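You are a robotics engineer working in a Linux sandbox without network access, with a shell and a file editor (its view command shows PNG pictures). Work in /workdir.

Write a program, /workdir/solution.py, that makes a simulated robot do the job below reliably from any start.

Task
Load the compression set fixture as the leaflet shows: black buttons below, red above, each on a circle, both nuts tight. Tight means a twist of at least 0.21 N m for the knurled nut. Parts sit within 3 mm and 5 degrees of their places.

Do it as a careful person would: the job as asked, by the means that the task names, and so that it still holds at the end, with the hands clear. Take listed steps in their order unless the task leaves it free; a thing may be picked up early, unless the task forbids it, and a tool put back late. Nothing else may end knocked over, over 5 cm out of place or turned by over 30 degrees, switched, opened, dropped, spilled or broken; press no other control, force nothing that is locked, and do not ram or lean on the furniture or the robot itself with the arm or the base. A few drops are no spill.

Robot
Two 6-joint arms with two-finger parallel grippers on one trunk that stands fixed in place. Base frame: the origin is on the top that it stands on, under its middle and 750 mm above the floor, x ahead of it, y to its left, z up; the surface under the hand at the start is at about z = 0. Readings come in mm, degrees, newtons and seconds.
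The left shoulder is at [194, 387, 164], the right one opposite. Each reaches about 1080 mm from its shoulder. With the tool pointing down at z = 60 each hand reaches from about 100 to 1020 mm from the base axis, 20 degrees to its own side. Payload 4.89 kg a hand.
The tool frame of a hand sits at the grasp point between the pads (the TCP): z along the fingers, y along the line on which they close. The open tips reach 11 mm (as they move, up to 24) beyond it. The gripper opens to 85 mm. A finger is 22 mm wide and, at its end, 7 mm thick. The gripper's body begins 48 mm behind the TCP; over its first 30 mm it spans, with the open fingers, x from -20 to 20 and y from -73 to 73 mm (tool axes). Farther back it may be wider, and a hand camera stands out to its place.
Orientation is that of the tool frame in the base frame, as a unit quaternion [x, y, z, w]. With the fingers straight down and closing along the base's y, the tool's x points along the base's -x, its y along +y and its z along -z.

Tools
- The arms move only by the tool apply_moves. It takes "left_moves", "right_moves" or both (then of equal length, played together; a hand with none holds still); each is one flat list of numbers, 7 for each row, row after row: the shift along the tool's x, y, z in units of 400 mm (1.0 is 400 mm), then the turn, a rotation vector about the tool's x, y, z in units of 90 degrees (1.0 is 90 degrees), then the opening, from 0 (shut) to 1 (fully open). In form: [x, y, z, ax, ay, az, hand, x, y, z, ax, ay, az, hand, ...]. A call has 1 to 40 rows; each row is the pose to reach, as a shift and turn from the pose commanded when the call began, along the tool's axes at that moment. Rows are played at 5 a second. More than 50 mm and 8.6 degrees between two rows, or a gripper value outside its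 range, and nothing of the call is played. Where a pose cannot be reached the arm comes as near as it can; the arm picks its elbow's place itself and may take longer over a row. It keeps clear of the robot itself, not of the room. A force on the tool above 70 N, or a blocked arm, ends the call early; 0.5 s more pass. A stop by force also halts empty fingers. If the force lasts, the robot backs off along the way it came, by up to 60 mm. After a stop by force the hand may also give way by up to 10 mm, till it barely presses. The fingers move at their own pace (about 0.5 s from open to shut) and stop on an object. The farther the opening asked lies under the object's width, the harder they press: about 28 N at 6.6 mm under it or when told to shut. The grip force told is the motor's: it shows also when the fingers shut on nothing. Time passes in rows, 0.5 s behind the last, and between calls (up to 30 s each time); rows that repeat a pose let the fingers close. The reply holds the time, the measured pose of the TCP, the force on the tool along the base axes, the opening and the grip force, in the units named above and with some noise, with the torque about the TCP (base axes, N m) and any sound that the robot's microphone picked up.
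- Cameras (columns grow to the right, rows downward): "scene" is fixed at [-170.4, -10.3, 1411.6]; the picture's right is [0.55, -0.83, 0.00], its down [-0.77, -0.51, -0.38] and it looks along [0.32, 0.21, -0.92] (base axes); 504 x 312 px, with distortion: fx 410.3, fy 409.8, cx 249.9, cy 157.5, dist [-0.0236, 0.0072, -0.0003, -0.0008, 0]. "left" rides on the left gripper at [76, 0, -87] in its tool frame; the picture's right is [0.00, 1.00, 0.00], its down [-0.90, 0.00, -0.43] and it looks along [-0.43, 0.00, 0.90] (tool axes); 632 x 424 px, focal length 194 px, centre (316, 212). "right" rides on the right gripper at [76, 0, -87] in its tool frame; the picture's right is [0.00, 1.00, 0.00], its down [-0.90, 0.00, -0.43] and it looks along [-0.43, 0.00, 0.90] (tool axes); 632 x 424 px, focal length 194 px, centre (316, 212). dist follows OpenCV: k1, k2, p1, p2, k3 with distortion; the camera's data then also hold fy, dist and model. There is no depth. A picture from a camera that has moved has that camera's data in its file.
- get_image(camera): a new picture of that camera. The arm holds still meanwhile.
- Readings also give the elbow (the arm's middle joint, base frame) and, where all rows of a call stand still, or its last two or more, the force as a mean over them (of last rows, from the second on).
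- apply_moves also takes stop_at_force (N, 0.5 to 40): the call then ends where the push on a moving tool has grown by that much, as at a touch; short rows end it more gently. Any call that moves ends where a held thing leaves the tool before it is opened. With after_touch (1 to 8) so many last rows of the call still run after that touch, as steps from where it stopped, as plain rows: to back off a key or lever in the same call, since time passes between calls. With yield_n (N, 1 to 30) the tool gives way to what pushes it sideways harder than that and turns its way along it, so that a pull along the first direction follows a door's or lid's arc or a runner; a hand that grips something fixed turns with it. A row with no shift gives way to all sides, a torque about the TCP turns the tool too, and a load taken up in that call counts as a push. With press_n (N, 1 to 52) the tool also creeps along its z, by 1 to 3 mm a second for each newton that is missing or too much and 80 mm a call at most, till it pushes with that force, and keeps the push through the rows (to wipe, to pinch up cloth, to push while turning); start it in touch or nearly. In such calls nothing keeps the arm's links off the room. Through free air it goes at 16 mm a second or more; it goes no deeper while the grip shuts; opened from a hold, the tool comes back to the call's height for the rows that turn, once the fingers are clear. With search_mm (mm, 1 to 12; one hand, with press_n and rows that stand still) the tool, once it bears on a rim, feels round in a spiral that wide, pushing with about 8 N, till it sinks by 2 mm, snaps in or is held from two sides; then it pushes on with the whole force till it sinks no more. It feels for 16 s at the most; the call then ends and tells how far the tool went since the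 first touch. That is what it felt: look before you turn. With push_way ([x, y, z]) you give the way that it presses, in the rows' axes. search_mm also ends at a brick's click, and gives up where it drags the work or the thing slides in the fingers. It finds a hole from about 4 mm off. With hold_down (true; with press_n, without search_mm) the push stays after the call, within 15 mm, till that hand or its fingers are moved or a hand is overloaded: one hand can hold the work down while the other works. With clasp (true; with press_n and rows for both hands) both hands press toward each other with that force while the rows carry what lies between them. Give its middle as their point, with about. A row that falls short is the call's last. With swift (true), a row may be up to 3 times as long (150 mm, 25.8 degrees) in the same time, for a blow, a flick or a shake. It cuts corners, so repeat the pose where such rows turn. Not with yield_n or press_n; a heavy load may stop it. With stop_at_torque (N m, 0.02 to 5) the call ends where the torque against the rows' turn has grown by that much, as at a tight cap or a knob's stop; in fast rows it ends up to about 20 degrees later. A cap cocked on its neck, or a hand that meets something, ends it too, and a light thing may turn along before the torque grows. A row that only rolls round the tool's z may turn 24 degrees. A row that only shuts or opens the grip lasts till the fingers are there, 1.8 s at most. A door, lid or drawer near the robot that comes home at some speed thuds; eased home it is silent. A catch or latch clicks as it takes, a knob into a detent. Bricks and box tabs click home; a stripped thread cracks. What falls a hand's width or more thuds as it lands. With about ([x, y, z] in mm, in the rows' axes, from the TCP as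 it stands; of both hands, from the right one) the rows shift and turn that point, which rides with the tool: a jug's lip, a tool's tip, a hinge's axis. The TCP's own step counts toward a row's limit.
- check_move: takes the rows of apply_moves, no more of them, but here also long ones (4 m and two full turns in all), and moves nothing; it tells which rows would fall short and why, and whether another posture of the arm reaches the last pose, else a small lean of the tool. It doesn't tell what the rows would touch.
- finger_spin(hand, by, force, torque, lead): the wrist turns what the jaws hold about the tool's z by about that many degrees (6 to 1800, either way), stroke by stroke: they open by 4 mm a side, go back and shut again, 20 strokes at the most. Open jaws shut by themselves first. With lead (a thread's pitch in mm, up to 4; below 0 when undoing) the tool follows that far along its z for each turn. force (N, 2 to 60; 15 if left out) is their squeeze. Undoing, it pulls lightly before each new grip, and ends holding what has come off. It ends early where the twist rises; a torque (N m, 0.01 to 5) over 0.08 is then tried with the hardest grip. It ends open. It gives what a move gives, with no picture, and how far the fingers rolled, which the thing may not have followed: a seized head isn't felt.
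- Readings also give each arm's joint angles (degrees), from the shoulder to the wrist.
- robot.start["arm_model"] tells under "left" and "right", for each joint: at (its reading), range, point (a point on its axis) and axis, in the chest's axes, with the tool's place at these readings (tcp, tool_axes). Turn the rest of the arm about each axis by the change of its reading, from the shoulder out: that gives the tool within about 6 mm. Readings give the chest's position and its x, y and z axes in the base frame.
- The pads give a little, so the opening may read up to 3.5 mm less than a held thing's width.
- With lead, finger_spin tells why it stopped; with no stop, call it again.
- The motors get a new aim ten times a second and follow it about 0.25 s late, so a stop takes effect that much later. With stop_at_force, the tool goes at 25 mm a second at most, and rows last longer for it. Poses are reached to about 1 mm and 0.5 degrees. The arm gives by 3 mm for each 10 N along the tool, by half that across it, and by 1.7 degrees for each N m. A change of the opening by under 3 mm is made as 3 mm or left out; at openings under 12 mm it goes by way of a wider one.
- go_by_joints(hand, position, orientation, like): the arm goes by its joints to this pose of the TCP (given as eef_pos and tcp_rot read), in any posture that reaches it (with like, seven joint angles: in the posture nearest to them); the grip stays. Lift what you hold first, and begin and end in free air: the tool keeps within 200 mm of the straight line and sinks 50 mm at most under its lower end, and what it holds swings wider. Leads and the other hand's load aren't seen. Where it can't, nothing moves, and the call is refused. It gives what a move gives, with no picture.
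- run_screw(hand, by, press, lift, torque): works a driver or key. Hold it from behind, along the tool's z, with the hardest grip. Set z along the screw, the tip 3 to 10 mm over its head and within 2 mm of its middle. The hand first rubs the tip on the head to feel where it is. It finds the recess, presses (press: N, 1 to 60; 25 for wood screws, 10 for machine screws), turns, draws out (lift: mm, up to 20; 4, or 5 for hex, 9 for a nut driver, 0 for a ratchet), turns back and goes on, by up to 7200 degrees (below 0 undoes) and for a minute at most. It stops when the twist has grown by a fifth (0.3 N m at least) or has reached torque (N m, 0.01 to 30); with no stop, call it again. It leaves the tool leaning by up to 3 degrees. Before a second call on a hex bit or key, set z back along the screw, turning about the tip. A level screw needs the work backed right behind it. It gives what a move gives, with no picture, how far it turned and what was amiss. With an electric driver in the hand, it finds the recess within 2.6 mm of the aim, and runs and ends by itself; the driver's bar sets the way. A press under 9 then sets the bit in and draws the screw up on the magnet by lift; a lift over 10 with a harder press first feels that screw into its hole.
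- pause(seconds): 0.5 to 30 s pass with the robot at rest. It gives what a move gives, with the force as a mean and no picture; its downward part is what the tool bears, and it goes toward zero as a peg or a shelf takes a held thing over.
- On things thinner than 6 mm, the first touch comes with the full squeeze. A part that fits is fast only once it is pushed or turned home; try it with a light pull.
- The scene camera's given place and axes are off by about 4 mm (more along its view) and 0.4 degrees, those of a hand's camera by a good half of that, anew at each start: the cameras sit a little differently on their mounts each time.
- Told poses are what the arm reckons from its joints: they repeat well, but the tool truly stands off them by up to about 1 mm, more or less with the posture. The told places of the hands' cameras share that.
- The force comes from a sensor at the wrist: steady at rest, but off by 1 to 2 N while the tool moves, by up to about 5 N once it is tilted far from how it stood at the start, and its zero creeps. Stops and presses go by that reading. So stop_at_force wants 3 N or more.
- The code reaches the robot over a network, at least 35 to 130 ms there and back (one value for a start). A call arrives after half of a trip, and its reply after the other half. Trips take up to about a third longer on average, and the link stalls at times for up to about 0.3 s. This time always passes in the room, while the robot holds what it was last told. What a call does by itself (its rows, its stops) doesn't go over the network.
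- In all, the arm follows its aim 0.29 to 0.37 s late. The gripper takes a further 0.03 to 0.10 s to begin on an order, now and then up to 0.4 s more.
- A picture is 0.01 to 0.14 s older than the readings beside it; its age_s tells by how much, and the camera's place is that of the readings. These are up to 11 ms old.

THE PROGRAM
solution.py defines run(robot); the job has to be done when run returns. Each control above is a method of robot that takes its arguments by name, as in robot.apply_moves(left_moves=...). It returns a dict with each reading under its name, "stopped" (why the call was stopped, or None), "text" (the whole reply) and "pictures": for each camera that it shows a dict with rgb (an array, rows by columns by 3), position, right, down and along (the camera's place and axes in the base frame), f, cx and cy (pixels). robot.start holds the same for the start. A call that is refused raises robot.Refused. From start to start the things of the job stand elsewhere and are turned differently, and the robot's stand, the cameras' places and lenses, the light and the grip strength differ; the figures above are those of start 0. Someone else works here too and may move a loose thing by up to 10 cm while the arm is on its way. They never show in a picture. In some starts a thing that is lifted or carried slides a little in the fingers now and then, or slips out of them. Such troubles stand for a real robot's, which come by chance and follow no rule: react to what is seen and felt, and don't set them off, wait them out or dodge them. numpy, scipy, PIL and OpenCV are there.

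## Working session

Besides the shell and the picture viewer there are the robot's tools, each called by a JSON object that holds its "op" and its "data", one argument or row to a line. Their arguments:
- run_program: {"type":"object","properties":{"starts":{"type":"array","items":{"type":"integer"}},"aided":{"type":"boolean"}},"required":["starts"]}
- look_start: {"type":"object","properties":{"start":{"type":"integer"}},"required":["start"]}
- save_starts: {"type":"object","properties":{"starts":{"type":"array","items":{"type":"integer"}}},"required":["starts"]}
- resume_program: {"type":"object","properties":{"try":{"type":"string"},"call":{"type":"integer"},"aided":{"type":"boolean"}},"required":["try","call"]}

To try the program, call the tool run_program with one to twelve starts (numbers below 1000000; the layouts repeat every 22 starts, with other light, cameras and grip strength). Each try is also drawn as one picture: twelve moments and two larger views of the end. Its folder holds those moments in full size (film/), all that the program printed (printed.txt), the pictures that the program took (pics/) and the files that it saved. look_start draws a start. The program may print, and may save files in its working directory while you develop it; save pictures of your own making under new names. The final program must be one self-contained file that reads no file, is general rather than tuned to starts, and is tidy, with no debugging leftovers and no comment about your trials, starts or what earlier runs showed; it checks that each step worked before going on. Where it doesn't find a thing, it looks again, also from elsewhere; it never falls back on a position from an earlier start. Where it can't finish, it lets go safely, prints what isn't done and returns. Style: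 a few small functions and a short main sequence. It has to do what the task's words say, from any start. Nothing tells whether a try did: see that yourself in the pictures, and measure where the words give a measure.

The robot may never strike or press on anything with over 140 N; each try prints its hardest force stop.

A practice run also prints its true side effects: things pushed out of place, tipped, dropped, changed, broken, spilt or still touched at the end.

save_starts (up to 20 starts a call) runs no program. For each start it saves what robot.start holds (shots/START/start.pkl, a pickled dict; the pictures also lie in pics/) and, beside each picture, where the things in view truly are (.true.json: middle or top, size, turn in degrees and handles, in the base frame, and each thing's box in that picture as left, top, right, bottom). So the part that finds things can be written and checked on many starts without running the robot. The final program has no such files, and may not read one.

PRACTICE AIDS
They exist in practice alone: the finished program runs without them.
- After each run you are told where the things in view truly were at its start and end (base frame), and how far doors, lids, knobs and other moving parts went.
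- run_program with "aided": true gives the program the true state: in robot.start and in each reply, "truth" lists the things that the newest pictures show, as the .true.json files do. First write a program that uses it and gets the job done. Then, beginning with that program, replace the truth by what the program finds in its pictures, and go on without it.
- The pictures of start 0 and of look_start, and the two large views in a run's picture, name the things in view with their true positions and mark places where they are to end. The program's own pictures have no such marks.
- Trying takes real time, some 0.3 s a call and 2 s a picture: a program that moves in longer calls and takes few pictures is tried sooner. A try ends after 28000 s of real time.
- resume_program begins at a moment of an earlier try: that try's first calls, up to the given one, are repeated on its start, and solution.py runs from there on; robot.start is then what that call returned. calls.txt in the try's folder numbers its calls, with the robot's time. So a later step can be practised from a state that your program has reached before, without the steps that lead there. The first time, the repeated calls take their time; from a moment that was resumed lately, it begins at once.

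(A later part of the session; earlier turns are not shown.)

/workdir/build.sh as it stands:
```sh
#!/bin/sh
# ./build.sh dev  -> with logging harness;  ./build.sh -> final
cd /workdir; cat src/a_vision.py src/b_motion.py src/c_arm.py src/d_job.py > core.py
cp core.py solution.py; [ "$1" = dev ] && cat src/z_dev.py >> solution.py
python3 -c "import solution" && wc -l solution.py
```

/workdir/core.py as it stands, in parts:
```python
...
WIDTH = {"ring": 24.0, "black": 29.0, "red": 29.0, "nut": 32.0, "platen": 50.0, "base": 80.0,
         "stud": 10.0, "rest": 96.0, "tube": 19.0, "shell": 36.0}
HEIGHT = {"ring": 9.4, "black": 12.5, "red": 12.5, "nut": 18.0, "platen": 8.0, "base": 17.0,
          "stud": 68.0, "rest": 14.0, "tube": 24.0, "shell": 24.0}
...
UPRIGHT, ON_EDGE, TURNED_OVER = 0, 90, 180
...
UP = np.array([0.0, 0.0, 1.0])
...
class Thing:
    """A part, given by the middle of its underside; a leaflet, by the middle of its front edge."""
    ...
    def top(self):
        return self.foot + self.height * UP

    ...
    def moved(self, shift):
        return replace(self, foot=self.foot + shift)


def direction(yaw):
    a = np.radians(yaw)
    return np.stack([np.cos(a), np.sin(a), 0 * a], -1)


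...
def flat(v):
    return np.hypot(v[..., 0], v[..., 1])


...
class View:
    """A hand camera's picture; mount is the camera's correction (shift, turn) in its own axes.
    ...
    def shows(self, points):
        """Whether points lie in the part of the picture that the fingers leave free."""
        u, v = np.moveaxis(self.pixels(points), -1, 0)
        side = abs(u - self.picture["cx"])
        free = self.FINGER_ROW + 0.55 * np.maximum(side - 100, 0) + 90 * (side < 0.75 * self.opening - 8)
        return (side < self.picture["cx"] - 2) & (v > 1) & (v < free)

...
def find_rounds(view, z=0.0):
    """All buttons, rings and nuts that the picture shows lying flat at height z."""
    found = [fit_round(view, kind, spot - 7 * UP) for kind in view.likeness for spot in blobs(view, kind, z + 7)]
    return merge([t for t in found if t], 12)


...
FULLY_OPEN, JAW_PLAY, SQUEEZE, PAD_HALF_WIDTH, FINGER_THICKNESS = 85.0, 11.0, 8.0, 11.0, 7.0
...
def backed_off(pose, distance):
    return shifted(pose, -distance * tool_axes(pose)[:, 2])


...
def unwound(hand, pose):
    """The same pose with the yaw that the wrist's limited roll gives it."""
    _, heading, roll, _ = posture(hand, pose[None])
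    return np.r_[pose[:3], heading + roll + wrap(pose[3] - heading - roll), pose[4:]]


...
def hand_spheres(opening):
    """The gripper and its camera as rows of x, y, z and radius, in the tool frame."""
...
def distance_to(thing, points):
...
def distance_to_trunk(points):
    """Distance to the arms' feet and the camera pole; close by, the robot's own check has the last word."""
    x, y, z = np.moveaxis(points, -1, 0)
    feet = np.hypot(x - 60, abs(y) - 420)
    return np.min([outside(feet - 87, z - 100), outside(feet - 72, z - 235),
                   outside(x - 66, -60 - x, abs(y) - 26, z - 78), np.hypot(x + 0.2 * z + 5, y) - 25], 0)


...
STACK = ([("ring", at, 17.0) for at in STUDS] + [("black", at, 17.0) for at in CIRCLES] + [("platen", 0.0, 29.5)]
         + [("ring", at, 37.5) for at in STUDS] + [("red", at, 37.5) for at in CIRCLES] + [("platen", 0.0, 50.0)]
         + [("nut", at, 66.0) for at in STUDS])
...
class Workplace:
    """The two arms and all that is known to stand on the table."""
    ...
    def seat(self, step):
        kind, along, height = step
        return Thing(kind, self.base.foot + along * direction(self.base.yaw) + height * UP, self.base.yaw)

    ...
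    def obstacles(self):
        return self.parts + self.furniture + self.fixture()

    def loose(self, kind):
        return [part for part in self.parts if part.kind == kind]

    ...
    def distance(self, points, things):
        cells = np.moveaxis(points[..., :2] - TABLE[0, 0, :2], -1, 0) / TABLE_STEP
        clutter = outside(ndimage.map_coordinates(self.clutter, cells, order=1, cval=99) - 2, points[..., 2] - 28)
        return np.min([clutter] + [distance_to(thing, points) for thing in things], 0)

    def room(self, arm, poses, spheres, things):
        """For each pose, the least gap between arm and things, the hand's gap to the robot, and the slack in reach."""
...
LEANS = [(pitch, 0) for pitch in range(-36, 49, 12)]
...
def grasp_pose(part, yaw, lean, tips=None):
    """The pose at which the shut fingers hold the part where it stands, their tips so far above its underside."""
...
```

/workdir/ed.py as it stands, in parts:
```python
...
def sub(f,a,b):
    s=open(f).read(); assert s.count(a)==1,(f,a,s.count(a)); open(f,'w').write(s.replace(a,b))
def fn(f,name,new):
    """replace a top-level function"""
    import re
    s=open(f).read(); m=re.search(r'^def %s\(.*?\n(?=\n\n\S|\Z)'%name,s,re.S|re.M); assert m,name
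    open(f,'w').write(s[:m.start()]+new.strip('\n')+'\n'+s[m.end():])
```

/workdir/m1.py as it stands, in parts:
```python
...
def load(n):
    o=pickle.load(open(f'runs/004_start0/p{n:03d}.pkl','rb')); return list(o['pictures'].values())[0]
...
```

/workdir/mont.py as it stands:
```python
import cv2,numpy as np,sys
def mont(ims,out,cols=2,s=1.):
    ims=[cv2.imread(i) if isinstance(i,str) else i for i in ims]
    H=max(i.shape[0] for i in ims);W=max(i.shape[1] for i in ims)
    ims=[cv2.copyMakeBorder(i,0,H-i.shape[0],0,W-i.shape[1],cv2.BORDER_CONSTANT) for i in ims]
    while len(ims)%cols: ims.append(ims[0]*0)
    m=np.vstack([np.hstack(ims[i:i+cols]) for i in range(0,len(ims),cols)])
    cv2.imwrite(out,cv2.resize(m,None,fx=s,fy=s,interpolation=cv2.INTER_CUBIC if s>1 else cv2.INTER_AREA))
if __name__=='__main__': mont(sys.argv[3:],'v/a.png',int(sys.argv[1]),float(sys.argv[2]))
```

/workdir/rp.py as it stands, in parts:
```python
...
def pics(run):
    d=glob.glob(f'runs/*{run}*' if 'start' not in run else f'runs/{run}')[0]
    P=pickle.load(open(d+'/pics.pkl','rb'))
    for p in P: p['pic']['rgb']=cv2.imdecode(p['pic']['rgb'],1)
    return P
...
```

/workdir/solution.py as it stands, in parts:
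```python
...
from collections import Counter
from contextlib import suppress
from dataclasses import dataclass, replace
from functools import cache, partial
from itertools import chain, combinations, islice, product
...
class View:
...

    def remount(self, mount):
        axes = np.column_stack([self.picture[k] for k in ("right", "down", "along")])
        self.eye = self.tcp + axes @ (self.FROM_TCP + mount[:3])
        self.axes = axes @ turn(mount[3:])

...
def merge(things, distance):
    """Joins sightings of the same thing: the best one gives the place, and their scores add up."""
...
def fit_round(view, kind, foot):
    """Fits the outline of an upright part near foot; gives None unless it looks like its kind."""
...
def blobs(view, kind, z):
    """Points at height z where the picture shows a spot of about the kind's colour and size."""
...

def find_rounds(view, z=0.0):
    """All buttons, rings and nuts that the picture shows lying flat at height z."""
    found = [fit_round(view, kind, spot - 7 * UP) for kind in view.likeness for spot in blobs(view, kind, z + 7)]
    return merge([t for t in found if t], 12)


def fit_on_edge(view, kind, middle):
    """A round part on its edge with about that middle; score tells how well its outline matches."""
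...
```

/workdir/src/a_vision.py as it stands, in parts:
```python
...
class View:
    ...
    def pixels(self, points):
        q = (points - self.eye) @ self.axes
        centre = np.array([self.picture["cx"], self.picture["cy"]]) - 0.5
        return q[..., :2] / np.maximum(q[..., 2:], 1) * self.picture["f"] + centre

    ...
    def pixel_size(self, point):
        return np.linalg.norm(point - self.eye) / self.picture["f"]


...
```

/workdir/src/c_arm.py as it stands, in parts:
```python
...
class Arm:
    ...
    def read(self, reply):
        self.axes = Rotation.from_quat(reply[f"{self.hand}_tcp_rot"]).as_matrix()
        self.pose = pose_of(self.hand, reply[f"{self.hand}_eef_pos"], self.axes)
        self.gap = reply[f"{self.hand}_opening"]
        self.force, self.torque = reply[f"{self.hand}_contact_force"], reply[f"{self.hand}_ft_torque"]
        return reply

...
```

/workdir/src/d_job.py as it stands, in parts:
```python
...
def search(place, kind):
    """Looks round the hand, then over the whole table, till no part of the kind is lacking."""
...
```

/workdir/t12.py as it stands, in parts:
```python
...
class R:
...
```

View /workdir/v/a.png

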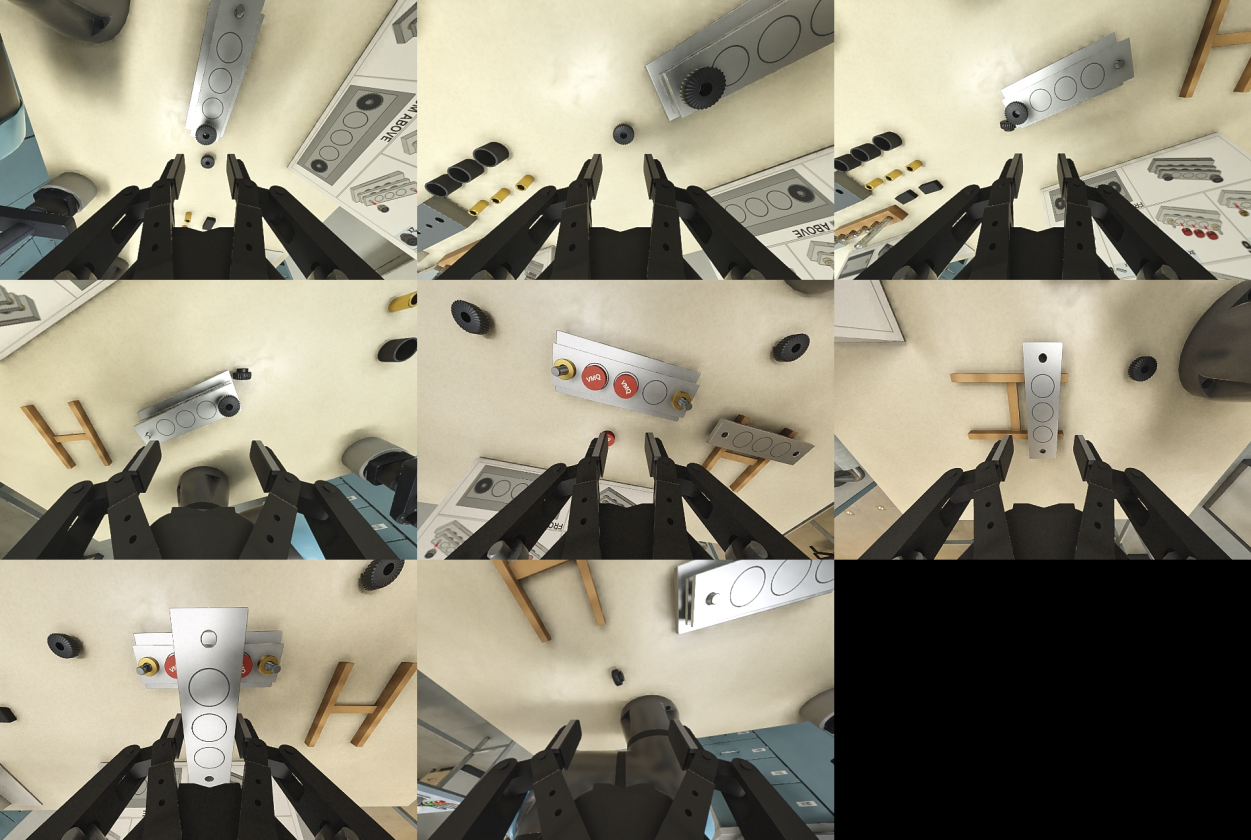

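```bash
cd /workdir
cat > t44.py <<'E'
import glob,re,pickle,numpy as np
for d in sorted(glob.glob('runs/0[1-4]*_start*')):
    try: L=open(d+'/log.txt').read().split('\n')
    except: continue
    P=None
    for i,l in enumerate(L):
        if 'TROUBLE' in l and 'did not stay' in l:
            kind=l.split()[3]
            mv=[x for x in L[max(0,i-12):i] if re.search(r'#\d+ t\d+ [lr]\d',x)]
            m=re.search(r'#(\d+) t\d+ ([lr]\d+) .*?\[(.*?)\] \[(.*?)\]',mv[-1]); n=int(m[1])
            ctx=[x.split()[1] for x in L[:i] if x.strip().startswith('> ') and x.split()[1] in('fetch','deliver','set_aside','tip_over','turn_up')][-1]
            if P is None: P=pickle.load(open(d+'/pics.pkl','rb'))
            bef=[p for p in P if p['n']<n and p['truth']]; aft=[p for p in P if p['n']>n and p['truth']]
            name={'black':'button','red':'button'}.get(kind,kind); pos=np.array(eval('['+m[3]+']')); o=''
            if bef and aft:
                A=[t['centre'] for t in aft[min(1,len(aft)-1)]['truth'] if name in t['name']]; B=[t['centre'] for t in bef[-1]['truth'] if name in t['name']]
                if A and B:
                    a=min(A,key=lambda c:np.hypot(*(c-pos)[:2])); b=min(B,key=lambda c:np.hypot(*(c-pos)[:2])); o=f"{b}->{a} moved {np.hypot(*np.subtract(a,b)[:2]):.0f}"
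            print(d[5:],kind,ctx,m[2],pos.round(),m[4],'left' in mv[-1].split(' w ')[1],o)
E
python3 t44.py | cut -c1-170; grep -h . runs/044*/printed.txt | cut -c1-80
```

```text
Beginning a step anew, as a ring did not stay in the hand.
Beginning a step anew, as a red did not stay in the hand.
Not finished: the buttons are not all seen on their circles. Parts not loaded: n
Beginning a step anew, as a ring did not stay in the hand.
The fixture is loaded, and its nuts bore 0.32 and 0.42 N m.
Beginning a step anew, as a ring did not stay in the hand.
Beginning a step anew, as a ring did not stay in the hand.
Beginning a step anew, as a ring did not stay in the hand.
Beginning a step anew, as a red did not stay in the hand.
The fixture is loaded, and its nuts bore 0.57 and 0.27 N m.
The fixture is loaded, and its nuts bore 0.32 and 0.28 N m.
The fixture is loaded, and its nuts bore 0.32 and 0.30 N m.Traceback (most recent call last):
  File "/workdir/t44.py", line 12, in <module>
    if P is None: P=pickle.load(open(d+'/pics.pkl','rb'))
                                ~~~~^^^^^^^^^^^^^^^^^^^^
FileNotFoundError: [Errno 2] No such file or directory: 'runs/012_start0/pics.pkl'
```

```bash
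cd /workdir && sed -i "s|if P is None: P=pickle.load(open(d+'/pics.pkl','rb'))|if P is None: P=pickle.load(open(d+'/pics.pkl','rb')) if glob.glob(d+'/pics.pkl') else []|" t44.py && python3 t44.py | cut -c1-170; ls runs/*/pics.pkl | wc -l
```

```text
012_start0 ring deliver r9 [277. 304. 124.] 90.   0.4 -0.2 True 
012_start1 black fetch r4 [555. 132.  25.] 60.3 -0.   0.3 False [556.0, 132.0, 6.0]->[476.0, 157.0, 6.0] moved 84
017_start23 ring deliver l13 [272. 267. 125.] -48.2  11.8  -0.  True 
018_start29 platen fetch l4 [257. 655. 110.] 84.1 11.6  0.1 True [254.0, 638.0, 18.0]->[255.0, 643.0, 18.0] moved 5
018_start29 ring fetch l4 [201.  49.  28.] -29.9  12.1  -0.  False [200.0, 49.0, 5.0]->[124.0, 22.0, 5.0] moved 81
018_start29 ring fetch r4 [124.  22. 105.] -179.7   -0.     0.5 True [124.0, 22.0, 5.0]->[237.0, 370.0, 42.0] moved 366
018_start45 ring fetch l4 [226. 212.  27.] -60.1  36.2   0.4 False [223.0, 219.0, 5.0]->[236.0, 296.0, 22.0] moved 78
018_start52 black fetch l4 [450. 187.  27.] 15.1 11.9  0.1 False [448.0, 186.0, 6.0]->[403.0, 133.0, 6.0] moved 70
018_start52 platen fetch r4 [238. 389. 106.] -81.6  24.2  -0.  True [233.0, 424.0, 18.0]->[235.0, 411.0, 18.0] moved 13
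025_start39 ring fetch l4 [ 83.  90. 106.] -89.7  -0.3  -0.2 True [83.0, 90.0, 5.0]->[74.0, 111.0, 5.0] moved 23
025_start41 ring fetch l4 [523.  11.  27.] -45.   12.2   0.  False [522.0, 12.0, 5.0]->[429.0, 2.0, 5.0] moved 94
025_start41 ring deliver l19 [456.  91. 126.] 10.3 11.7 -0.4 True [429.0, 2.0, 5.0]->[627.0, -34.0, 5.0] moved 201
026_start33 ring fetch l4 [410. 270. 106.] 15.1 11.9 -0.2 True [394.0, 265.0, 5.0]->[412.0, 272.0, 5.0] moved 19
026_start50 platen fetch l4 [310. 618. 111.] 78.4  0.1 -0.1 True [310.0, 618.0, 18.0]->[311.0, 619.0, 18.0] moved 1
035_start89 black fetch r4 [556. 130.  25.] 59.9  0.1  0.1 False [556.0, 132.0, 6.0]->[523.0, 63.0, 6.0] moved 76
036_start49 ring fetch l4 [424. 307.  25.] 14.9 -0.1 -0.1 False [423.0, 307.0, 5.0]->[479.0, 351.0, 5.0] moved 71
036_start54 ring fetch l4 [453. 243.  26.] 14.9  0.1  0.  False [453.0, 243.0, 5.0]->[458.0, 333.0, 5.0] moved 90
037_start60 platen fetch l4 [399. 529. 111.] 102.2   0.   -0.2 True [400.0, 528.0, 18.0]->[401.0, 528.0, 18.0] moved 1
037_start60 red fetch r4 [402. 257. 105.] 75.3 -0.2  0.3 True [402.0, 256.0, 6.0]->[403.0, 257.0, 6.0] moved 1
037_start60 nut fetch l4 [224.  21. 105.] -44.8   0.1  -0.  True [224.0, 21.0, 9.0]->[229.0, 26.0, 9.0] moved 7
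037_start64 ring fetch l4 [474. 323.  28.]  0.1 12.1 -0.1 False [471.0, 323.0, 5.0]->[451.0, 420.0, 5.0] moved 99
037_start64 ring fetch l4 [470. 420. 106.] -0.  12.1 -0.1 True [451.0, 420.0, 5.0]->[290.0, 421.0, 22.0] moved 161
038_start111 ring fetch l4 [250. 172.  93.] -60.   36.   -0.5 True [223.0, 219.0, 5.0]->[246.0, 174.0, 5.0] moved 51
038_start111 nut fetch l4 [418. 398. 106.] -15.4  12.1  -0.3 True [399.0, 403.0, 9.0]->[355.0, 408.0, 9.0] moved 44
038_start34 red fetch r4 [189. 356.  26.] 135.   -0.1  -0.1 False [189.0, 355.0, 6.0]->[242.0, 285.0, 6.0] moved 88
038_start69 black deliver l17 [308. 122. 125.] 10.4 -0.2 -0.2 True [283.0, 42.0, 6.0]->[193.0, 198.0, 6.0] moved 180
038_start69 black fetch r4 [86.  2. 25.] 180.    0.2  -0.2 False [86.0, 2.0, 6.0]->[141.0, -72.0, 6.0] moved 92
038_start85 ring fetch r4 [315. -28.  27.] 15.2 11.9 -0.1 False [128.0, 98.0, 5.0]->[128.0, 98.0, 5.0] moved 0
038_start85 black fetch r4 [126. 318.  27.] 120.2 -12.1   0.1 False [125.0, 320.0, 6.0]->[64.0, 303.0, 6.0] moved 63
039_start0 nut tip_over l15 [397. 255.  52.] -75.  -30.2   0.2 True [402.0, 239.0, 9.0]->[396.0, 266.0, 9.0] moved 28
039_start0 ring turn_up r4 [332. -34. 105.] 30.2  0.   0.  True [332.0, -33.0, 12.0]->[346.0, -35.0, 5.0] moved 14
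039_start5 red tip_over r4 [234. 293.  68.] 113.7  32.6   0.  False 
040_start1 nut tip_over r4 [383. 256.  30.] -59.8  59.8   0.5 False [382.0, 265.0, 16.0]->[371.0, 305.0, 9.0] moved 41
040_start3 nut fetch l4 [172. 115. 105.]  5.  -0.3 -0.1 True [173.0, 115.0, 16.0]->[226.0, 115.0, 9.0] moved 53
040_start3 nut tip_over l15 [181. 120.  55.]  0.  58.4  0.  True 
040_start8 nut turn_up l12 [420. 376. 125.] 40.9 -0.1  0.1 True [421.0, 375.0, 9.0]->[353.0, 383.0, 14.0] moved 68
040_start8 ring turn_up l4 [420.  15.  48.] -75.    0.4  -0.3 True [451.0, 9.0, 5.0]->[366.0, -2.0, 5.0] moved 86
040_start8 nut fetch r4 [347. 143. 105.] 29.8  0.  -0.1 True [348.0, 143.0, 9.0]->[372.0, 104.0, 9.0] moved 46
041_start69 platen fetch l4 [409. 639. 110.] 110.5  -0.1  -0.1 True [409.0, 639.0, 18.0]->[407.0, 636.0, 18.0] moved 4
041_start91 red fetch l4 [443. 404.  25.] 30.   0.1 -0.3 False [442.0, 404.0, 6.0]->[453.0, 331.0, 6.0] moved 74
041_start95 ring fetch r4 [576.  56.  26.] 14.8  0.   0.  False [575.0, 56.0, 5.0]->[619.0, -33.0, 5.0] moved 99
041_start95 ring fetch r4 [448.  51. 105.] 15.3  0.   0.  True [448.0, 51.0, 5.0]->[448.0, 48.0, 5.0] moved 3
041_start95 black fetch r4 [200. 105. 105.] 90.2 -0.2  0.5 True [199.0, 105.0, 6.0]->[193.0, 92.0, 6.0] moved 14
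041_start95 ring fetch l4 [634. -42. 105.] -29.9  11.9   0.1 True [619.0, -33.0, 5.0]->[666.0, 72.0, 5.0] moved 115
041_start95 nut fetch l4 [421. 527. 105.] 30.1 -0.3  0.1 True [421.0, 528.0, 9.0]->[419.0, 329.0, 9.0] moved 199
045_start232 ring deliver l14 [319.  83. 125.] -41.3  -0.5   0.1 True [365.0, 126.0, 5.0]->[326.0, 101.0, 5.0] moved 46
045_start232 red deliver l18 [221.  73. 136.] -76.1   0.3   0.4 True [150.0, 72.0, 23.0]->[237.0, 94.0, 15.0] moved 90
66
```

```bash
cd /workdir && cat t13.py ds.py ed.py; sed -n 440,470p src/d_job.py; python3 -c "
import pickle;P=pickle.load(open('places.pkl','rb'));print(type(P),len(P));print(P[0] if not hasattr(P[0],'parts') else P[0].__dict__.keys())" 2>&1 | cut -c1-600; nproc
```

```text
# offline planning table per layout
from t12 import *
PL=pickle.load(open('places.pkl','rb'))
for s in map(int,sys.argv[1:] or range(22)):
    place=Workplace(R()); place.base,place.parts,place.furniture,place.clutter=PL[s]
    for a in place.arms: a.parked=False
    out=[];t=time.time()
    for step in STACK:
        best=list(grips(place,step))
        if not best: out.append(step[0]+':NONE')
        else:
            c,poses,arm,part,off,direct=min(best,key=lambda x:x[0]); place.parts.remove(part); out.append(f"{arm.hand[0]}{int(poses[0][4]) or ''}{'DRAG' if off.any() else '' if direct else 'RELAY'}:{c:.0f}")
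        place.loaded.append(step)
    sp=[min([(round(w[0][0]),a.hand[0]+str(l[0]),int(best_stroke(stances(place,a,n,l),w[0][1])[1])) for a in place.arms for l in LEANS for w in [seat_stances(place,a,n,l)] if w] or [None]) for at in STUDS for n in [place.seat(("nut",at,58))]]
    print(s,' '.join(out),sp,f'{time.time()-t:.0f}s',flush=True)
import pickle,numpy as np,glob
def survey(s): return pickle.load(open(f'runs/00{5 if s<11 else 6}_start{s}/data.pkl','rb'))
def truth(s):
    seen={}
    for d in survey(s):
        for t in d['truth']: seen[(t['name'],tuple(t['centre']))]=t
    return list(seen.values())
A,B,C,D,Z=['src/'+n+'.py' for n in('a_vision','b_motion','c_arm','d_job','z_dev')]
def sub(f,a,b):
    s=open(f).read(); assert s.count(a)==1,(f,a,s.count(a)); open(f,'w').write(s.replace(a,b))
def fn(f,name,new):
    """replace a top-level function"""
    import re
    s=open(f).read(); m=re.search(r'^def %s\(.*?\n(?=\n\n\S|\Z)'%name,s,re.S|re.M); assert m,name
    open(f,'w').write(s[:m.start()]+new.strip('\n')+'\n'+s[m.end():])

def pose_for(arm, seat, pose):
    """The pose near the given one that stands the held part on the seat."""
    yaw = bearing((tool_axes(pose) @ arm.held_axes)[:, 0])
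    yaw += wrap(seat.yaw - yaw, 180) if seat.kind == "platen" else 0
    axes = turn(yaw * UP) @ arm.held_axes.T
    return pose_of(arm.hand, seat.foot - axes @ arm.held_foot, axes)


def pecks(arm, pose):
    """Lowers the held part on a stud's end again and again, round about the pose; yields how far it sank."""
    height = SLIDE
    for offset in PECKS:
        arm.go(shifted(pose, offset + height * UP))
        for _ in range(2):
            if not arm.go(shifted(pose, offset - 6 * UP), step=1, stop_at_force=6):
                break
        sunk = pose[2] - arm.pose[2]
        height = max(-sunk, 0) + 3
        yield sunk


def lower(arm, pose):
    """Lowers the held part till it rests on something, at about the pose."""
    arm.go(shifted(pose, SLIDE * UP), step=4, stop_at_force=8)
    for _ in range(3):
        if not arm.go(shifted(pose, -6 * UP), step=1.5, stop_at_force=5):
            raise Trouble(f"a {arm.held.kind} found nothing to rest on")
        if arm.pose[2] < pose[2] + 1.5:
            return
    if arm.pose[2] > pose[2] + SLIDE + 3:
<class 'dict'> 22
(Thing(kind='base', foot=array([289.19538454, 244.10558303,  -0.        ]), yaw=np.float64(90.00691520251854), score=1.0, tilt=0), [Thing(kind='platen', foot=array([301.29536028, 461.75806464,  14.        ]), yaw=np.float64(-72.72981848015098), score=1.0, tilt=0), Thing(kind='platen', foot=array([392.79531355, 490.20637713,  14.        ]), yaw=np.float64(107.46497431798154), score=1.0, tilt=0), Thing(kind='shell', foot=array([ 239.36184733, -128.14991115,    0.        ]), yaw=0.0, score=np.float64(1.1098961670345657), tilt=0), Thing(kind='shell', foot=array([ 239.36708538, -195.34806165,    0.
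        378.42832875, 381.42495985],
       [431.80203798, 429.84881063, 427.90770033, ..., 375.2998801 ,
        378.29750197, 381.29516126],
       [429.5346319 , 427.57104673, 425.61954842, ..., 375.19195087,
        378.19042822, 381.18892953],
       ...,
       [343.01166161, 340.7080862 , 338.41542518, ..., 429.59748603,
        432.55173101, 435.50660156],
       [344.93477644, 342.64413026, 340.36451049, ..., 430.13137528,
        433.08197838, 436.03325561],
       [346.87317567, 344.59541494, 342.32878932, ..., 430.6855001 ,
        433.63233274, 436.5798896 ]], shape=(220, 500)))
2
```

```bash
cd /workdir && head -20 t12.py | cut -c1-200; cat > t45.py <<'E'
# Monte Carlo: which fallen parts have a free grip
from t12 import *
import core,copy
PL=pickle.load(open('places.pkl','rb')); rng=np.random.default_rng(int(sys.argv[1]))
def free(place,part,yaws,dx=0):
    things=[t for t in place.obstacles() if t.kind=="leaflet" or t.top[2]>part.foot[2]+3]
    spheres=hand_spheres(WIDTH[part.kind]+JAW_PLAY)
    for lean in sorted(LEANS,key=lambda l:abs(l[0])):
        for arm in place.arms:
            poses=np.array([unwound(arm.hand,grasp_pose(part.moved(dx*direction(y)),y,lean)) for y in yaws])
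            g,t,s=np.min([place.room(arm,np.array([backed_off(p,b) for p in poses]),spheres,things) for b in (0,15,35,55,80)],0)
            if ((g>1)&(t>6)&(s>0)).any(): return True
    return False
def sample():
    s=rng.integers(22); place=Workplace(R()); place.base,place.parts,place.furniture,place.clutter=copy.deepcopy(PL[s])
    k=rng.choice([i for i,st in enumerate(STACK) if st[0]!='platen'])
    for step in STACK[:k+1]:
        c=place.loose(step[0])
        if not c: return None
        part=min(c,key=lambda p:flat(p.foot-place.base.foot)+rng.uniform(0,150)); place.parts.remove(part)
        if step is not STACK[k]: place.loaded.append(step)
    p=part.foot+(place.seat(STACK[k]).foot-part.foot)*[1,1,0]*(rng.uniform(0,.8) if rng.random()<.25 else 0)
    way=rng.uniform(0,360); edge=rng.random()<.6; yaw=way+90+rng.normal()*15; W,H=WIDTH[part.kind]/2,HEIGHT[part.kind]/2
    out=np.array([a*H*direction(yaw)+b*W*direction(yaw+90) for a in(-1,0,1) for b in(-1,0,1)]) if edge else W*direction(np.arange(0,360,30))
    def gap(p):
        q=p+out+6*UP; return min(place.distance(q,[t for t in place.obstacles() if t.kind!='leaflet']).min(),min(distance_to(t,q).min()+8 for t in place.furniture if t.kind=='leaflet'),distance_to_trunk(q).min())
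    if gap(p)<0: return None
    for _ in range(int(min(rng.exponential(70),220))):
        if gap(p+direction(way))<0: p=p-direction(way)*rng.uniform(0,4); break
        p=p+direction(way)
    return s,place,Thing(part.kind,p,yaw,1,ON_EDGE if edge else 0)
C=Counter(); t0=time.time()
while time.time()-t0<200:
    r=sample()
    if not r: continue
    s,place,part=r; allyaw=part.yaw+np.arange(0,360,15)
    how='plain' if free(place,part,part.yaw+np.array([0,180]) if part.tilt else allyaw) else 'anyyaw' if part.tilt and free(place,part,allyaw) else 'off7' if free(place,part,allyaw,7) or free(place,part,allyaw,-7) else 'NONE'
    C[part.tilt,how]+=1
    if how in('off7','NONE'):
        near=min(place.obstacles(),key=lambda t:distance_to(t,part.foot+6*UP))
        print(how,s,part.kind,part.foot[:2].round(),part.tilt,round(part.yaw%180),near.kind,round(float(distance_to(near,part.foot+6*UP))),'trunk',round(float(distance_to_trunk(part.foot))),'clutter',round(float(place.distance(part.foot[None],[])[0])))
print(sorted(C.items()))
E
(OMP_NUM_THREADS=1 python3 t45.py 1 > a.txt 2>&1 & OMP_NUM_THREADS=1 python3 t45.py 2 > b.txt 2>&1; wait); tail -n1 a.txt b.txt; cat a.txt b.txt | grep -v '^\[' | sort | head -70
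```

```text
# offline: survey on stored pictures + planning per layout
import core,time,sys,pickle
from core import *
from ds import *
np.set_printoptions(suppress=True,precision=1,linewidth=200)
class R:
    start={f'{h}_{k}':v for h,p in(('left',[282,761,304]),('right',[470,59,279])) for k,v in(('eef_pos',p),('tcp_rot',[0,1,0,0]),('opening',85),('grip_force',0),('ft_torque',[0,0,0]),('contact_force',
def build(s):
    place=Workplace(R()); V=[View(d['pic'],np.array(d['pos'],float),85,np.zeros(6)) for d in survey_(s)]
    core.views_of_table=lambda p,c: V if c==(0,0,0,0) else print('   extra round') or []
    core.survey(place); return place
import ds; survey_=ds.survey
if __name__=='__main__':
  out={}
  for s in range(22):
    t=time.time(); place=build(s); T=truth(s)
    err=[min(flat(p.foot-x['centre']) for x in T) for p in place.parts+[place.base]]
    print(s,f'{time.time()-t:.1f}s',{k:len(place.loose(k)) for k in('ring','black','red','nut','platen')},'maxerr',round(max(err),1),'platen z',[round(p.foot[2],1) for p in place.loose('platen')],'bas
    out[s]=(place.base,place.parts,place.furniture,place.clutter)
  pickle.dump(out,open('places.pkl','wb'))
==> a.txt <==
[((0, 'NONE'), 1), ((0, 'off7'), 24), ((0, 'plain'), 622), ((90, 'NONE'), 3), ((90, 'anyyaw'), 183), ((90, 'off7'), 29), ((90, 'plain'), 788)]

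==> b.txt <==
[((0, 'NONE'), 3), ((0, 'off7'), 23), ((0, 'plain'), 650), ((90, 'NONE'), 3), ((90, 'anyyaw'), 183), ((90, 'off7'), 25), ((90, 'plain'), 759)]
NONE 0 ring [524.  41.] 0 167 leaflet 5 trunk 458 clutter 44
NONE 11 ring [635. 227.] 0 9 leaflet 6 trunk 520 clutter 119
NONE 11 ring [636. 227.] 90 130 leaflet 6 trunk 520 clutter 120
NONE 16 ring [370. 449.] 90 3 rest 15 trunk 225 clutter 125
NONE 18 ring [229. 496.] 0 4 platen 15 trunk 98 clutter 119
NONE 3 red [394. 557.] 90 175 platen 16 trunk 274 clutter 27
NONE 4 black [124. 350.] 90 123 base 123 trunk 8 clutter 23
NONE 7 red [578. 182.] 90 109 leaflet 4 trunk 483 clutter 72
NONE 8 red [604.  41.] 90 132 leaflet 7 trunk 538 clutter 54
NONE 8 red [644.  34.] 0 108 leaflet 13 trunk 578 clutter 55
off7 1 black [561. 170.] 90 177 leaflet 12 trunk 473 clutter 73
off7 1 black [574. 172.] 0 167 leaflet 10 trunk 484 clutter 76
off7 1 red [507. 274.] 90 161 leaflet 3 trunk 383 clutter 31
off7 1 ring [503. 341.] 0 99 leaflet 6 trunk 363 clutter 83
off7 1 ring [506. 401.] 0 128 leaflet 4 trunk 359 clutter 99
off7 10 black [501. 287.] 90 165 leaflet 2 trunk 374 clutter 42
off7 10 black [557.  45.] 90 134 leaflet 10 trunk 491 clutter 88
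off7 10 ring [238. 215.] 0 67 base 12 trunk 185 clutter 195
off7 10 ring [238. 277.] 0 124 base 12 trunk 142 clutter 152
off7 10 ring [499. 244.] 90 96 leaflet 5 trunk 386 clutter 27
off7 10 ring [501. 261.] 90 94 leaflet 3 trunk 381 clutter 27
off7 11 ring [318. 343.] 0 46 base 13 trunk 182 clutter 197
off7 11 ring [330. 239.] 0 107 base 12 trunk 238 clutter 200
off7 11 ring [360. 299.] 0 64 base 12 trunk 236 clutter 163
off7 11 ring [620. 224.] 90 5 leaflet 9 trunk 506 clutter 109
off7 14 black [341. 307.] 90 8 base 8 trunk 215 clutter 134
off7 14 nut [585. 245.] 90 166 leaflet 11 trunk 466 clutter 121
off7 14 ring [148. 368.] 90 54 base 104 trunk 15 clutter 25
off7 14 ring [155. 382.] 0 42 base 97 trunk 15 clutter 26
off7 15 black [82. -8.] 0 67 shell 158 trunk 16 clutter 70
off7 15 red [104. 328.] 0 3 base 94 trunk 15 clutter 21
off7 15 ring [491. 205.] 0 111 leaflet 6 trunk 395 clutter 40
off7 15 ring [492. 244.] 0 155 leaflet 4 trunk 379 clutter 63
off7 15 ring [493. 169.] 90 65 leaflet 5 trunk 413 clutter 30
off7 15 ring [527. 112.] 90 14 leaflet 6 trunk 469 clutter 45
off7 15 ring [579. 111.] 90 150 leaflet 7 trunk 517 clutter 64
off7 16 black [489. 142.] 0 72 leaflet 5 trunk 425 clutter 45
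off7 16 nut [552.  31.] 90 178 leaflet 10 trunk 486 clutter 59
off7 16 ring [148. 373.] 90 20 base 104 trunk 13 clutter 24
off7 16 ring [302. 128.] 0 124 base 13 trunk 257 clutter 215
off7 17 ring [485. 463.] 0 85 leaflet 5 trunk 340 clutter 73
off7 17 ring [498. 223.] 90 118 leaflet 4 trunk 393 clutter 25
off7 17 ring [500. 185.] 0 63 leaflet 4 trunk 412 clutter 28
off7 18 ring [149. 466.] 0 79 ring 68 trunk 13 clutter 36
off7 18 ring [159. 399.] 0 76 ring 58 trunk 15 clutter 31
off7 18 ring [161. 413.] 0 35 nut 87 trunk 15 clutter 33
off7 19 black [339. 274.] 90 171 base 9 trunk 228 clutter 188
off7 19 red [541. 185.] 0 96 leaflet 8 trunk 448 clutter 62
off7 19 red [554. 188.] 90 122 leaflet 5 trunk 459 clutter 62
off7 19 ring [ 526. -140.] 90 170 leaflet 8 trunk 456 clutter 81
off7 19 ring [145. 368.] 0 72 black 41 trunk 13 clutter 24
off7 19 ring [148. 371.] 90 92 black 44 trunk 14 clutter 25
off7 19 ring [151. 372.] 90 67 black 46 trunk 15 clutter 27
off7 19 ring [501. 322.] 0 49 leaflet 5 trunk 365 clutter 57
off7 19 ring [502. 475.] 0 152 leaflet 4 trunk 359 clutter 26
off7 2 black [543.  43.] 0 154 leaflet 7 trunk 477 clutter 94
off7 2 red [162. 418.] 0 4 nut 27 trunk 15 clutter 32
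off7 2 red [84. -9.] 0 126 shell 178 trunk 18 clutter 31
off7 2 ring [341. 285.] 90 151 base 10 trunk 225 clutter 188
off7 2 ring [500. 167.] 0 40 leaflet 4 trunk 421 clutter 74
off7 2 ring [501. 275.] 90 144 leaflet 3 trunk 377 clutter 35
off7 20 red [500. 407.] 0 65 leaflet 6 trunk 354 clutter 87
off7 20 ring [501. 468.] 0 163 leaflet 5 trunk 356 clutter 32
off7 20 ring [503. 338.] 90 112 leaflet 5 trunk 364 clutter 72
off7 20 ring [503. 342.] 90 124 leaflet 5 trunk 363 clutter 75
off7 20 ring [504. 360.] 90 126 leaflet 3 trunk 361 clutter 91
off7 21 black [117. 334.] 0 56 nut 119 trunk 16 clutter 23
off7 21 black [292. 134.] 90 82 base 9 trunk 250 clutter 247
off7 21 nut [146. 467.] 90 40 rest 136 trunk 11 clutter 30
off7 21 red [510. 302.] 0 125 leaflet 6 trunk 378 clutter 93
```

```bash
cd /workdir
cat > t46.py <<'E'
# ring detection rate / phantoms on saved aided pictures
import sys,pickle,glob,cv2,numpy as np,importlib
from collections import Counter
core=importlib.import_module(sys.argv[1]); part=int(sys.argv[2])
from core import flat,UP
C=Counter()
runs=sorted(glob.glob('runs/03[5-8]*/pics.pkl')+glob.glob('runs/04[15]*/pics.pkl')+glob.glob('runs/02[56]*/pics.pkl'))[part::2]
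for f in runs:
    P=pickle.load(open(f,'rb'))
    for i,p in enumerate(P):
        if not p['truth'] or p['held'] or (i>8 and i%4): continue
        pic=dict(p['pic']); pic['rgb']=cv2.imdecode(pic['rgb'],1); v=core.View(pic,p['pose'][:3],p['gap'],p['mount'])
        T=p['truth']; found=[t for t in core.find_rounds(v) if t.kind=='ring']
        base=[np.array(t['centre']) for t in T if t['name']=='fixture base']
        for t in T:
            c=np.array(t['centre'],float)
            if t['name']=='spacer ring' and c[2]<7 and flat(c-v.eye)<max(v.eye[2],185) and v.shows(c+14*core.direction(np.arange(0,360,45))).all():
                ok=any(flat(x.foot-c)<5 for x in found); C['hit' if ok else 'miss']+=1
                if not ok: print('miss',f[5:-9],i,c)
        for x in found:
            if flat(x.foot-v.eye)>max(v.eye[2],185) and i>7: continue
            n=min(T,key=lambda t:flat(x.foot-t['centre'])); d=flat(x.foot-n['centre'])
            if not(n['name']=='spacer ring' and d<8) and not(base and flat(x.foot-base[0])<125): C['ph']+=1; print('phantom',f[5:-9],i,x.foot[:2].round(),round(x.score,2),n['name'],round(d))
print(dict(C))
E
cp core.py core_old.py; (OMP_NUM_THREADS=1 python3 t46.py core_old 0 > a.txt 2>&1 & OMP_NUM_THREADS=1 python3 t46.py core_old 1 > b.txt 2>&1; wait); tail -qn1 a.txt b.txt; cat a.txt b.txt | grep phantom | head -40; cat a.txt b.txt | grep ^miss | wc -l; cat a.txt b.txt > old_rings.txt
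```

```text
{'hit': 306, 'miss': 75, 'ph': 22}
{'hit': 287, 'ph': 13, 'miss': 54}
phantom 025_start39 3 [331. 544.] 0.08 platen 49
phantom 026_start50 6 [462. 271.] 0.16 spacer ring 10
phantom 035_start44 5 [291. 416.] 0.07 platen 47
phantom 035_start48 3 [365. 530.] 0.16 spacer ring 9
phantom 035_start48 3 [311. 564.] 0.05 spacer ring 58
phantom 036_start54 5 [324. 428.] 0.07 platen 52
phantom 036_start54 6 [269. 510.] 0.05 platen 59
phantom 036_start58 3 [352. 526.] 0.05 platen 56
phantom 037_start60 4 [418. 381.] 0.17 spacer ring 9
phantom 037_start60 4 [174. 355.] 0.17 spacer ring 9
phantom 037_start64 6 [249. 516.] 0.05 platen 53
phantom 038_start69 4 [313. -32.] 0.14 inner tube 4
phantom 038_start69 6 [308. 543.] 0.09 platen 63
phantom 038_start85 3 [392. 558.] 0.05 platen 55
phantom 038_start85 48 [312. -29.] 0.24 inner tube 2
phantom 041_start69 4 [313. -32.] 0.14 inner tube 4
phantom 041_start69 6 [273. 634.] 0.08 platen 54
phantom 041_start69 6 [309. 542.] 0.07 platen 63
phantom 041_start95 3 [373. 579.] 0.05 platen 54
phantom 041_start95 4 [312. -31.] 0.13 inner tube 3
phantom 045_start254 3 [340. 451.] 0.05 platen 57
phantom 045_start254 3 [394. 533.] 0.04 platen 58
phantom 025_start41 3 [395. 554.] 0.03 platen 59
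phantom 026_start34 3 [338. 449.] 0.04 platen 58
phantom 026_start67 4 [312. -31.] 0.14 inner tube 3
phantom 036_start53 4 [281. 406.] 0.05 platen 55
phantom 036_start53 5 [283. 405.] 0.06 platen 56
phantom 037_start59 3 [380. 604.] 0.08 platen 62
phantom 037_start59 3 [335. 514.] 0.06 platen 54
phantom 037_start65 5 [302. 457.] 0.06 spacer ring 58
phantom 038_start73 0 [569.  64.] 0.08 spacer ring 10
phantom 038_start73 3 [371. 580.] 0.05 platen 52
phantom 041_start111 4 [310. -97.] 0.07 inner tube 68
phantom 041_start91 6 [312. 550.] 0.05 platen 56
phantom 045_start232 3 [335. 457.] 0.06 platen 51
129
```

```bash
cd /workdir && cat > t47.py <<'E'
import sys,pickle,cv2,numpy as np,re,core
from mont import mont
L=[l for l in open(sys.argv[1]) if l.startswith(sys.argv[2])]; ims=[]; cache={}
for l in L[::int(sys.argv[3])][:96]:
    _,run,i=l.split()[:3]; c=np.array([float(x) for x in re.search(r'\[(.*?)\]',l)[1].split()]); c=np.r_[c[:2],5]
    if run not in cache: cache={run:pickle.load(open(f'runs/{run}/pics.pkl','rb'))}
    p=cache[run][int(i)]; pic=dict(p['pic']); pic['rgb']=cv2.imdecode(pic['rgb'],1); v=core.View(pic,p['pose'][:3],p['gap'],p['mount'])
    u,w=v.pixels(c); h=int(28/v.pixel_size(c))
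    im=cv2.resize(cv2.getRectSubPix(pic['rgb'][...,::-1].copy(),(2*h,2*h),(float(u),float(w))),(100,100),interpolation=cv2.INTER_CUBIC)
    cv2.putText(im,f"{run[:3]}/{run[9:]}:{i}",(1,9),0,.33,(255,0,0)); ims.append(im)
mont(ims,'v/a.png',12)
E
python3 t47.py old_rings.txt miss 2
```

```text
(no output)
```

View /workdir/v/a.png

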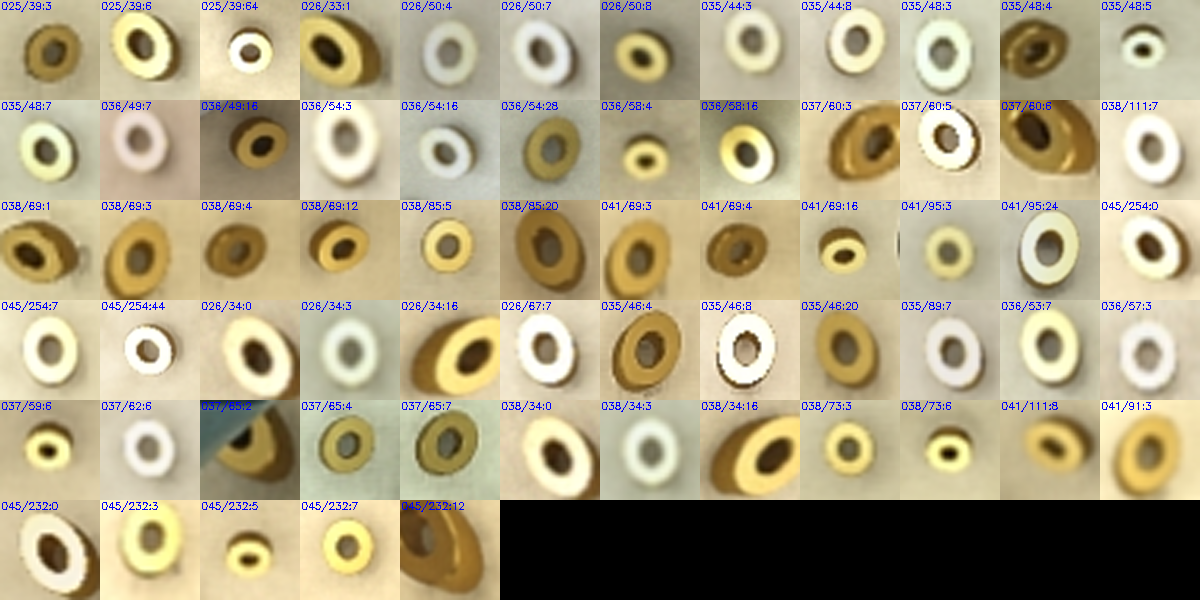

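```bash
cd /workdir && python3 - <<'E'
from ed import *
sub(A,'''from contextlib import suppress
''','''from contextlib import suppress
from copy import copy
''')
sub(A,'''    def remount(self, mount):''','''    def with_glare(self):
        """The same view for brass parts alone, which look white where they mirror a lamp."""
        around = cv2.medianBlur(self.picture["rgb"].astype(np.uint8), 71) + 12.0
        lighter = np.log((self.picture["rgb"] + 12.0) / around).max(2)
        view = copy(self)
        view.likeness = dict.fromkeys(("ring", "tube"), np.clip(self.likeness["ring"] + np.maximum(3 * lighter - 0.1, 0), 0, 0.7))
        return view

    def remount(self, mount):''')
fn(A,'find_rounds','''
def find_rounds(view, z=0.0):
    """All buttons, rings and nuts that the picture shows lying flat at height z."""
    found = [fit_round(view, kind, spot - 7 * UP) for view in (view, view.with_glare())
             for kind in view.likeness for spot in blobs(view, kind, z + 7)]
    return merge([t for t in found if t], 12)
''')
E
./build.sh >/dev/null; cp final_v2.py solution.py; sed -i 's/ok=any(flat(x.foot-c)<5 for/ok=any(flat(x.foot-c)<(11 if i<8 else 5) for/; s/and d<8) and/and d<11) and/' t46.py
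cat > r46.sh <<'E'
(OMP_NUM_THREADS=1 python3 t46.py $1 0 > a.txt 2>&1 & OMP_NUM_THREADS=1 python3 t46.py $1 1 > b.txt 2>&1; wait); tail -qn1 a.txt b.txt; cat a.txt b.txt > rings.txt; grep phantom rings.txt | sed 's/.*\] [0-9.]* //; s/ [0-9]*$//' | sort | uniq -c
E
time sh r46.sh core_old; sh r46.sh core; python3 t47.py rings.txt miss 1; mv v/a.png v/b.png; python3 t47.py rings.txt phantom 1; python3 mont.py 1 1 v/b.png v/a.png
```

```text
{'hit': 323, 'miss': 58, 'ph': 18}
{'hit': 287, 'ph': 12, 'miss': 54}
      6 inner tube
     22 platen
      2 spacer ring
{'hit': 359, 'ph': 23, 'miss': 22}
{'hit': 318, 'ph': 14, 'miss': 23}
      2 inner tube
      2 outer shell
     31 platen
      2 spacer ring
real	1m36.300s
user	3m0.689s
sys	0m1.499s
```

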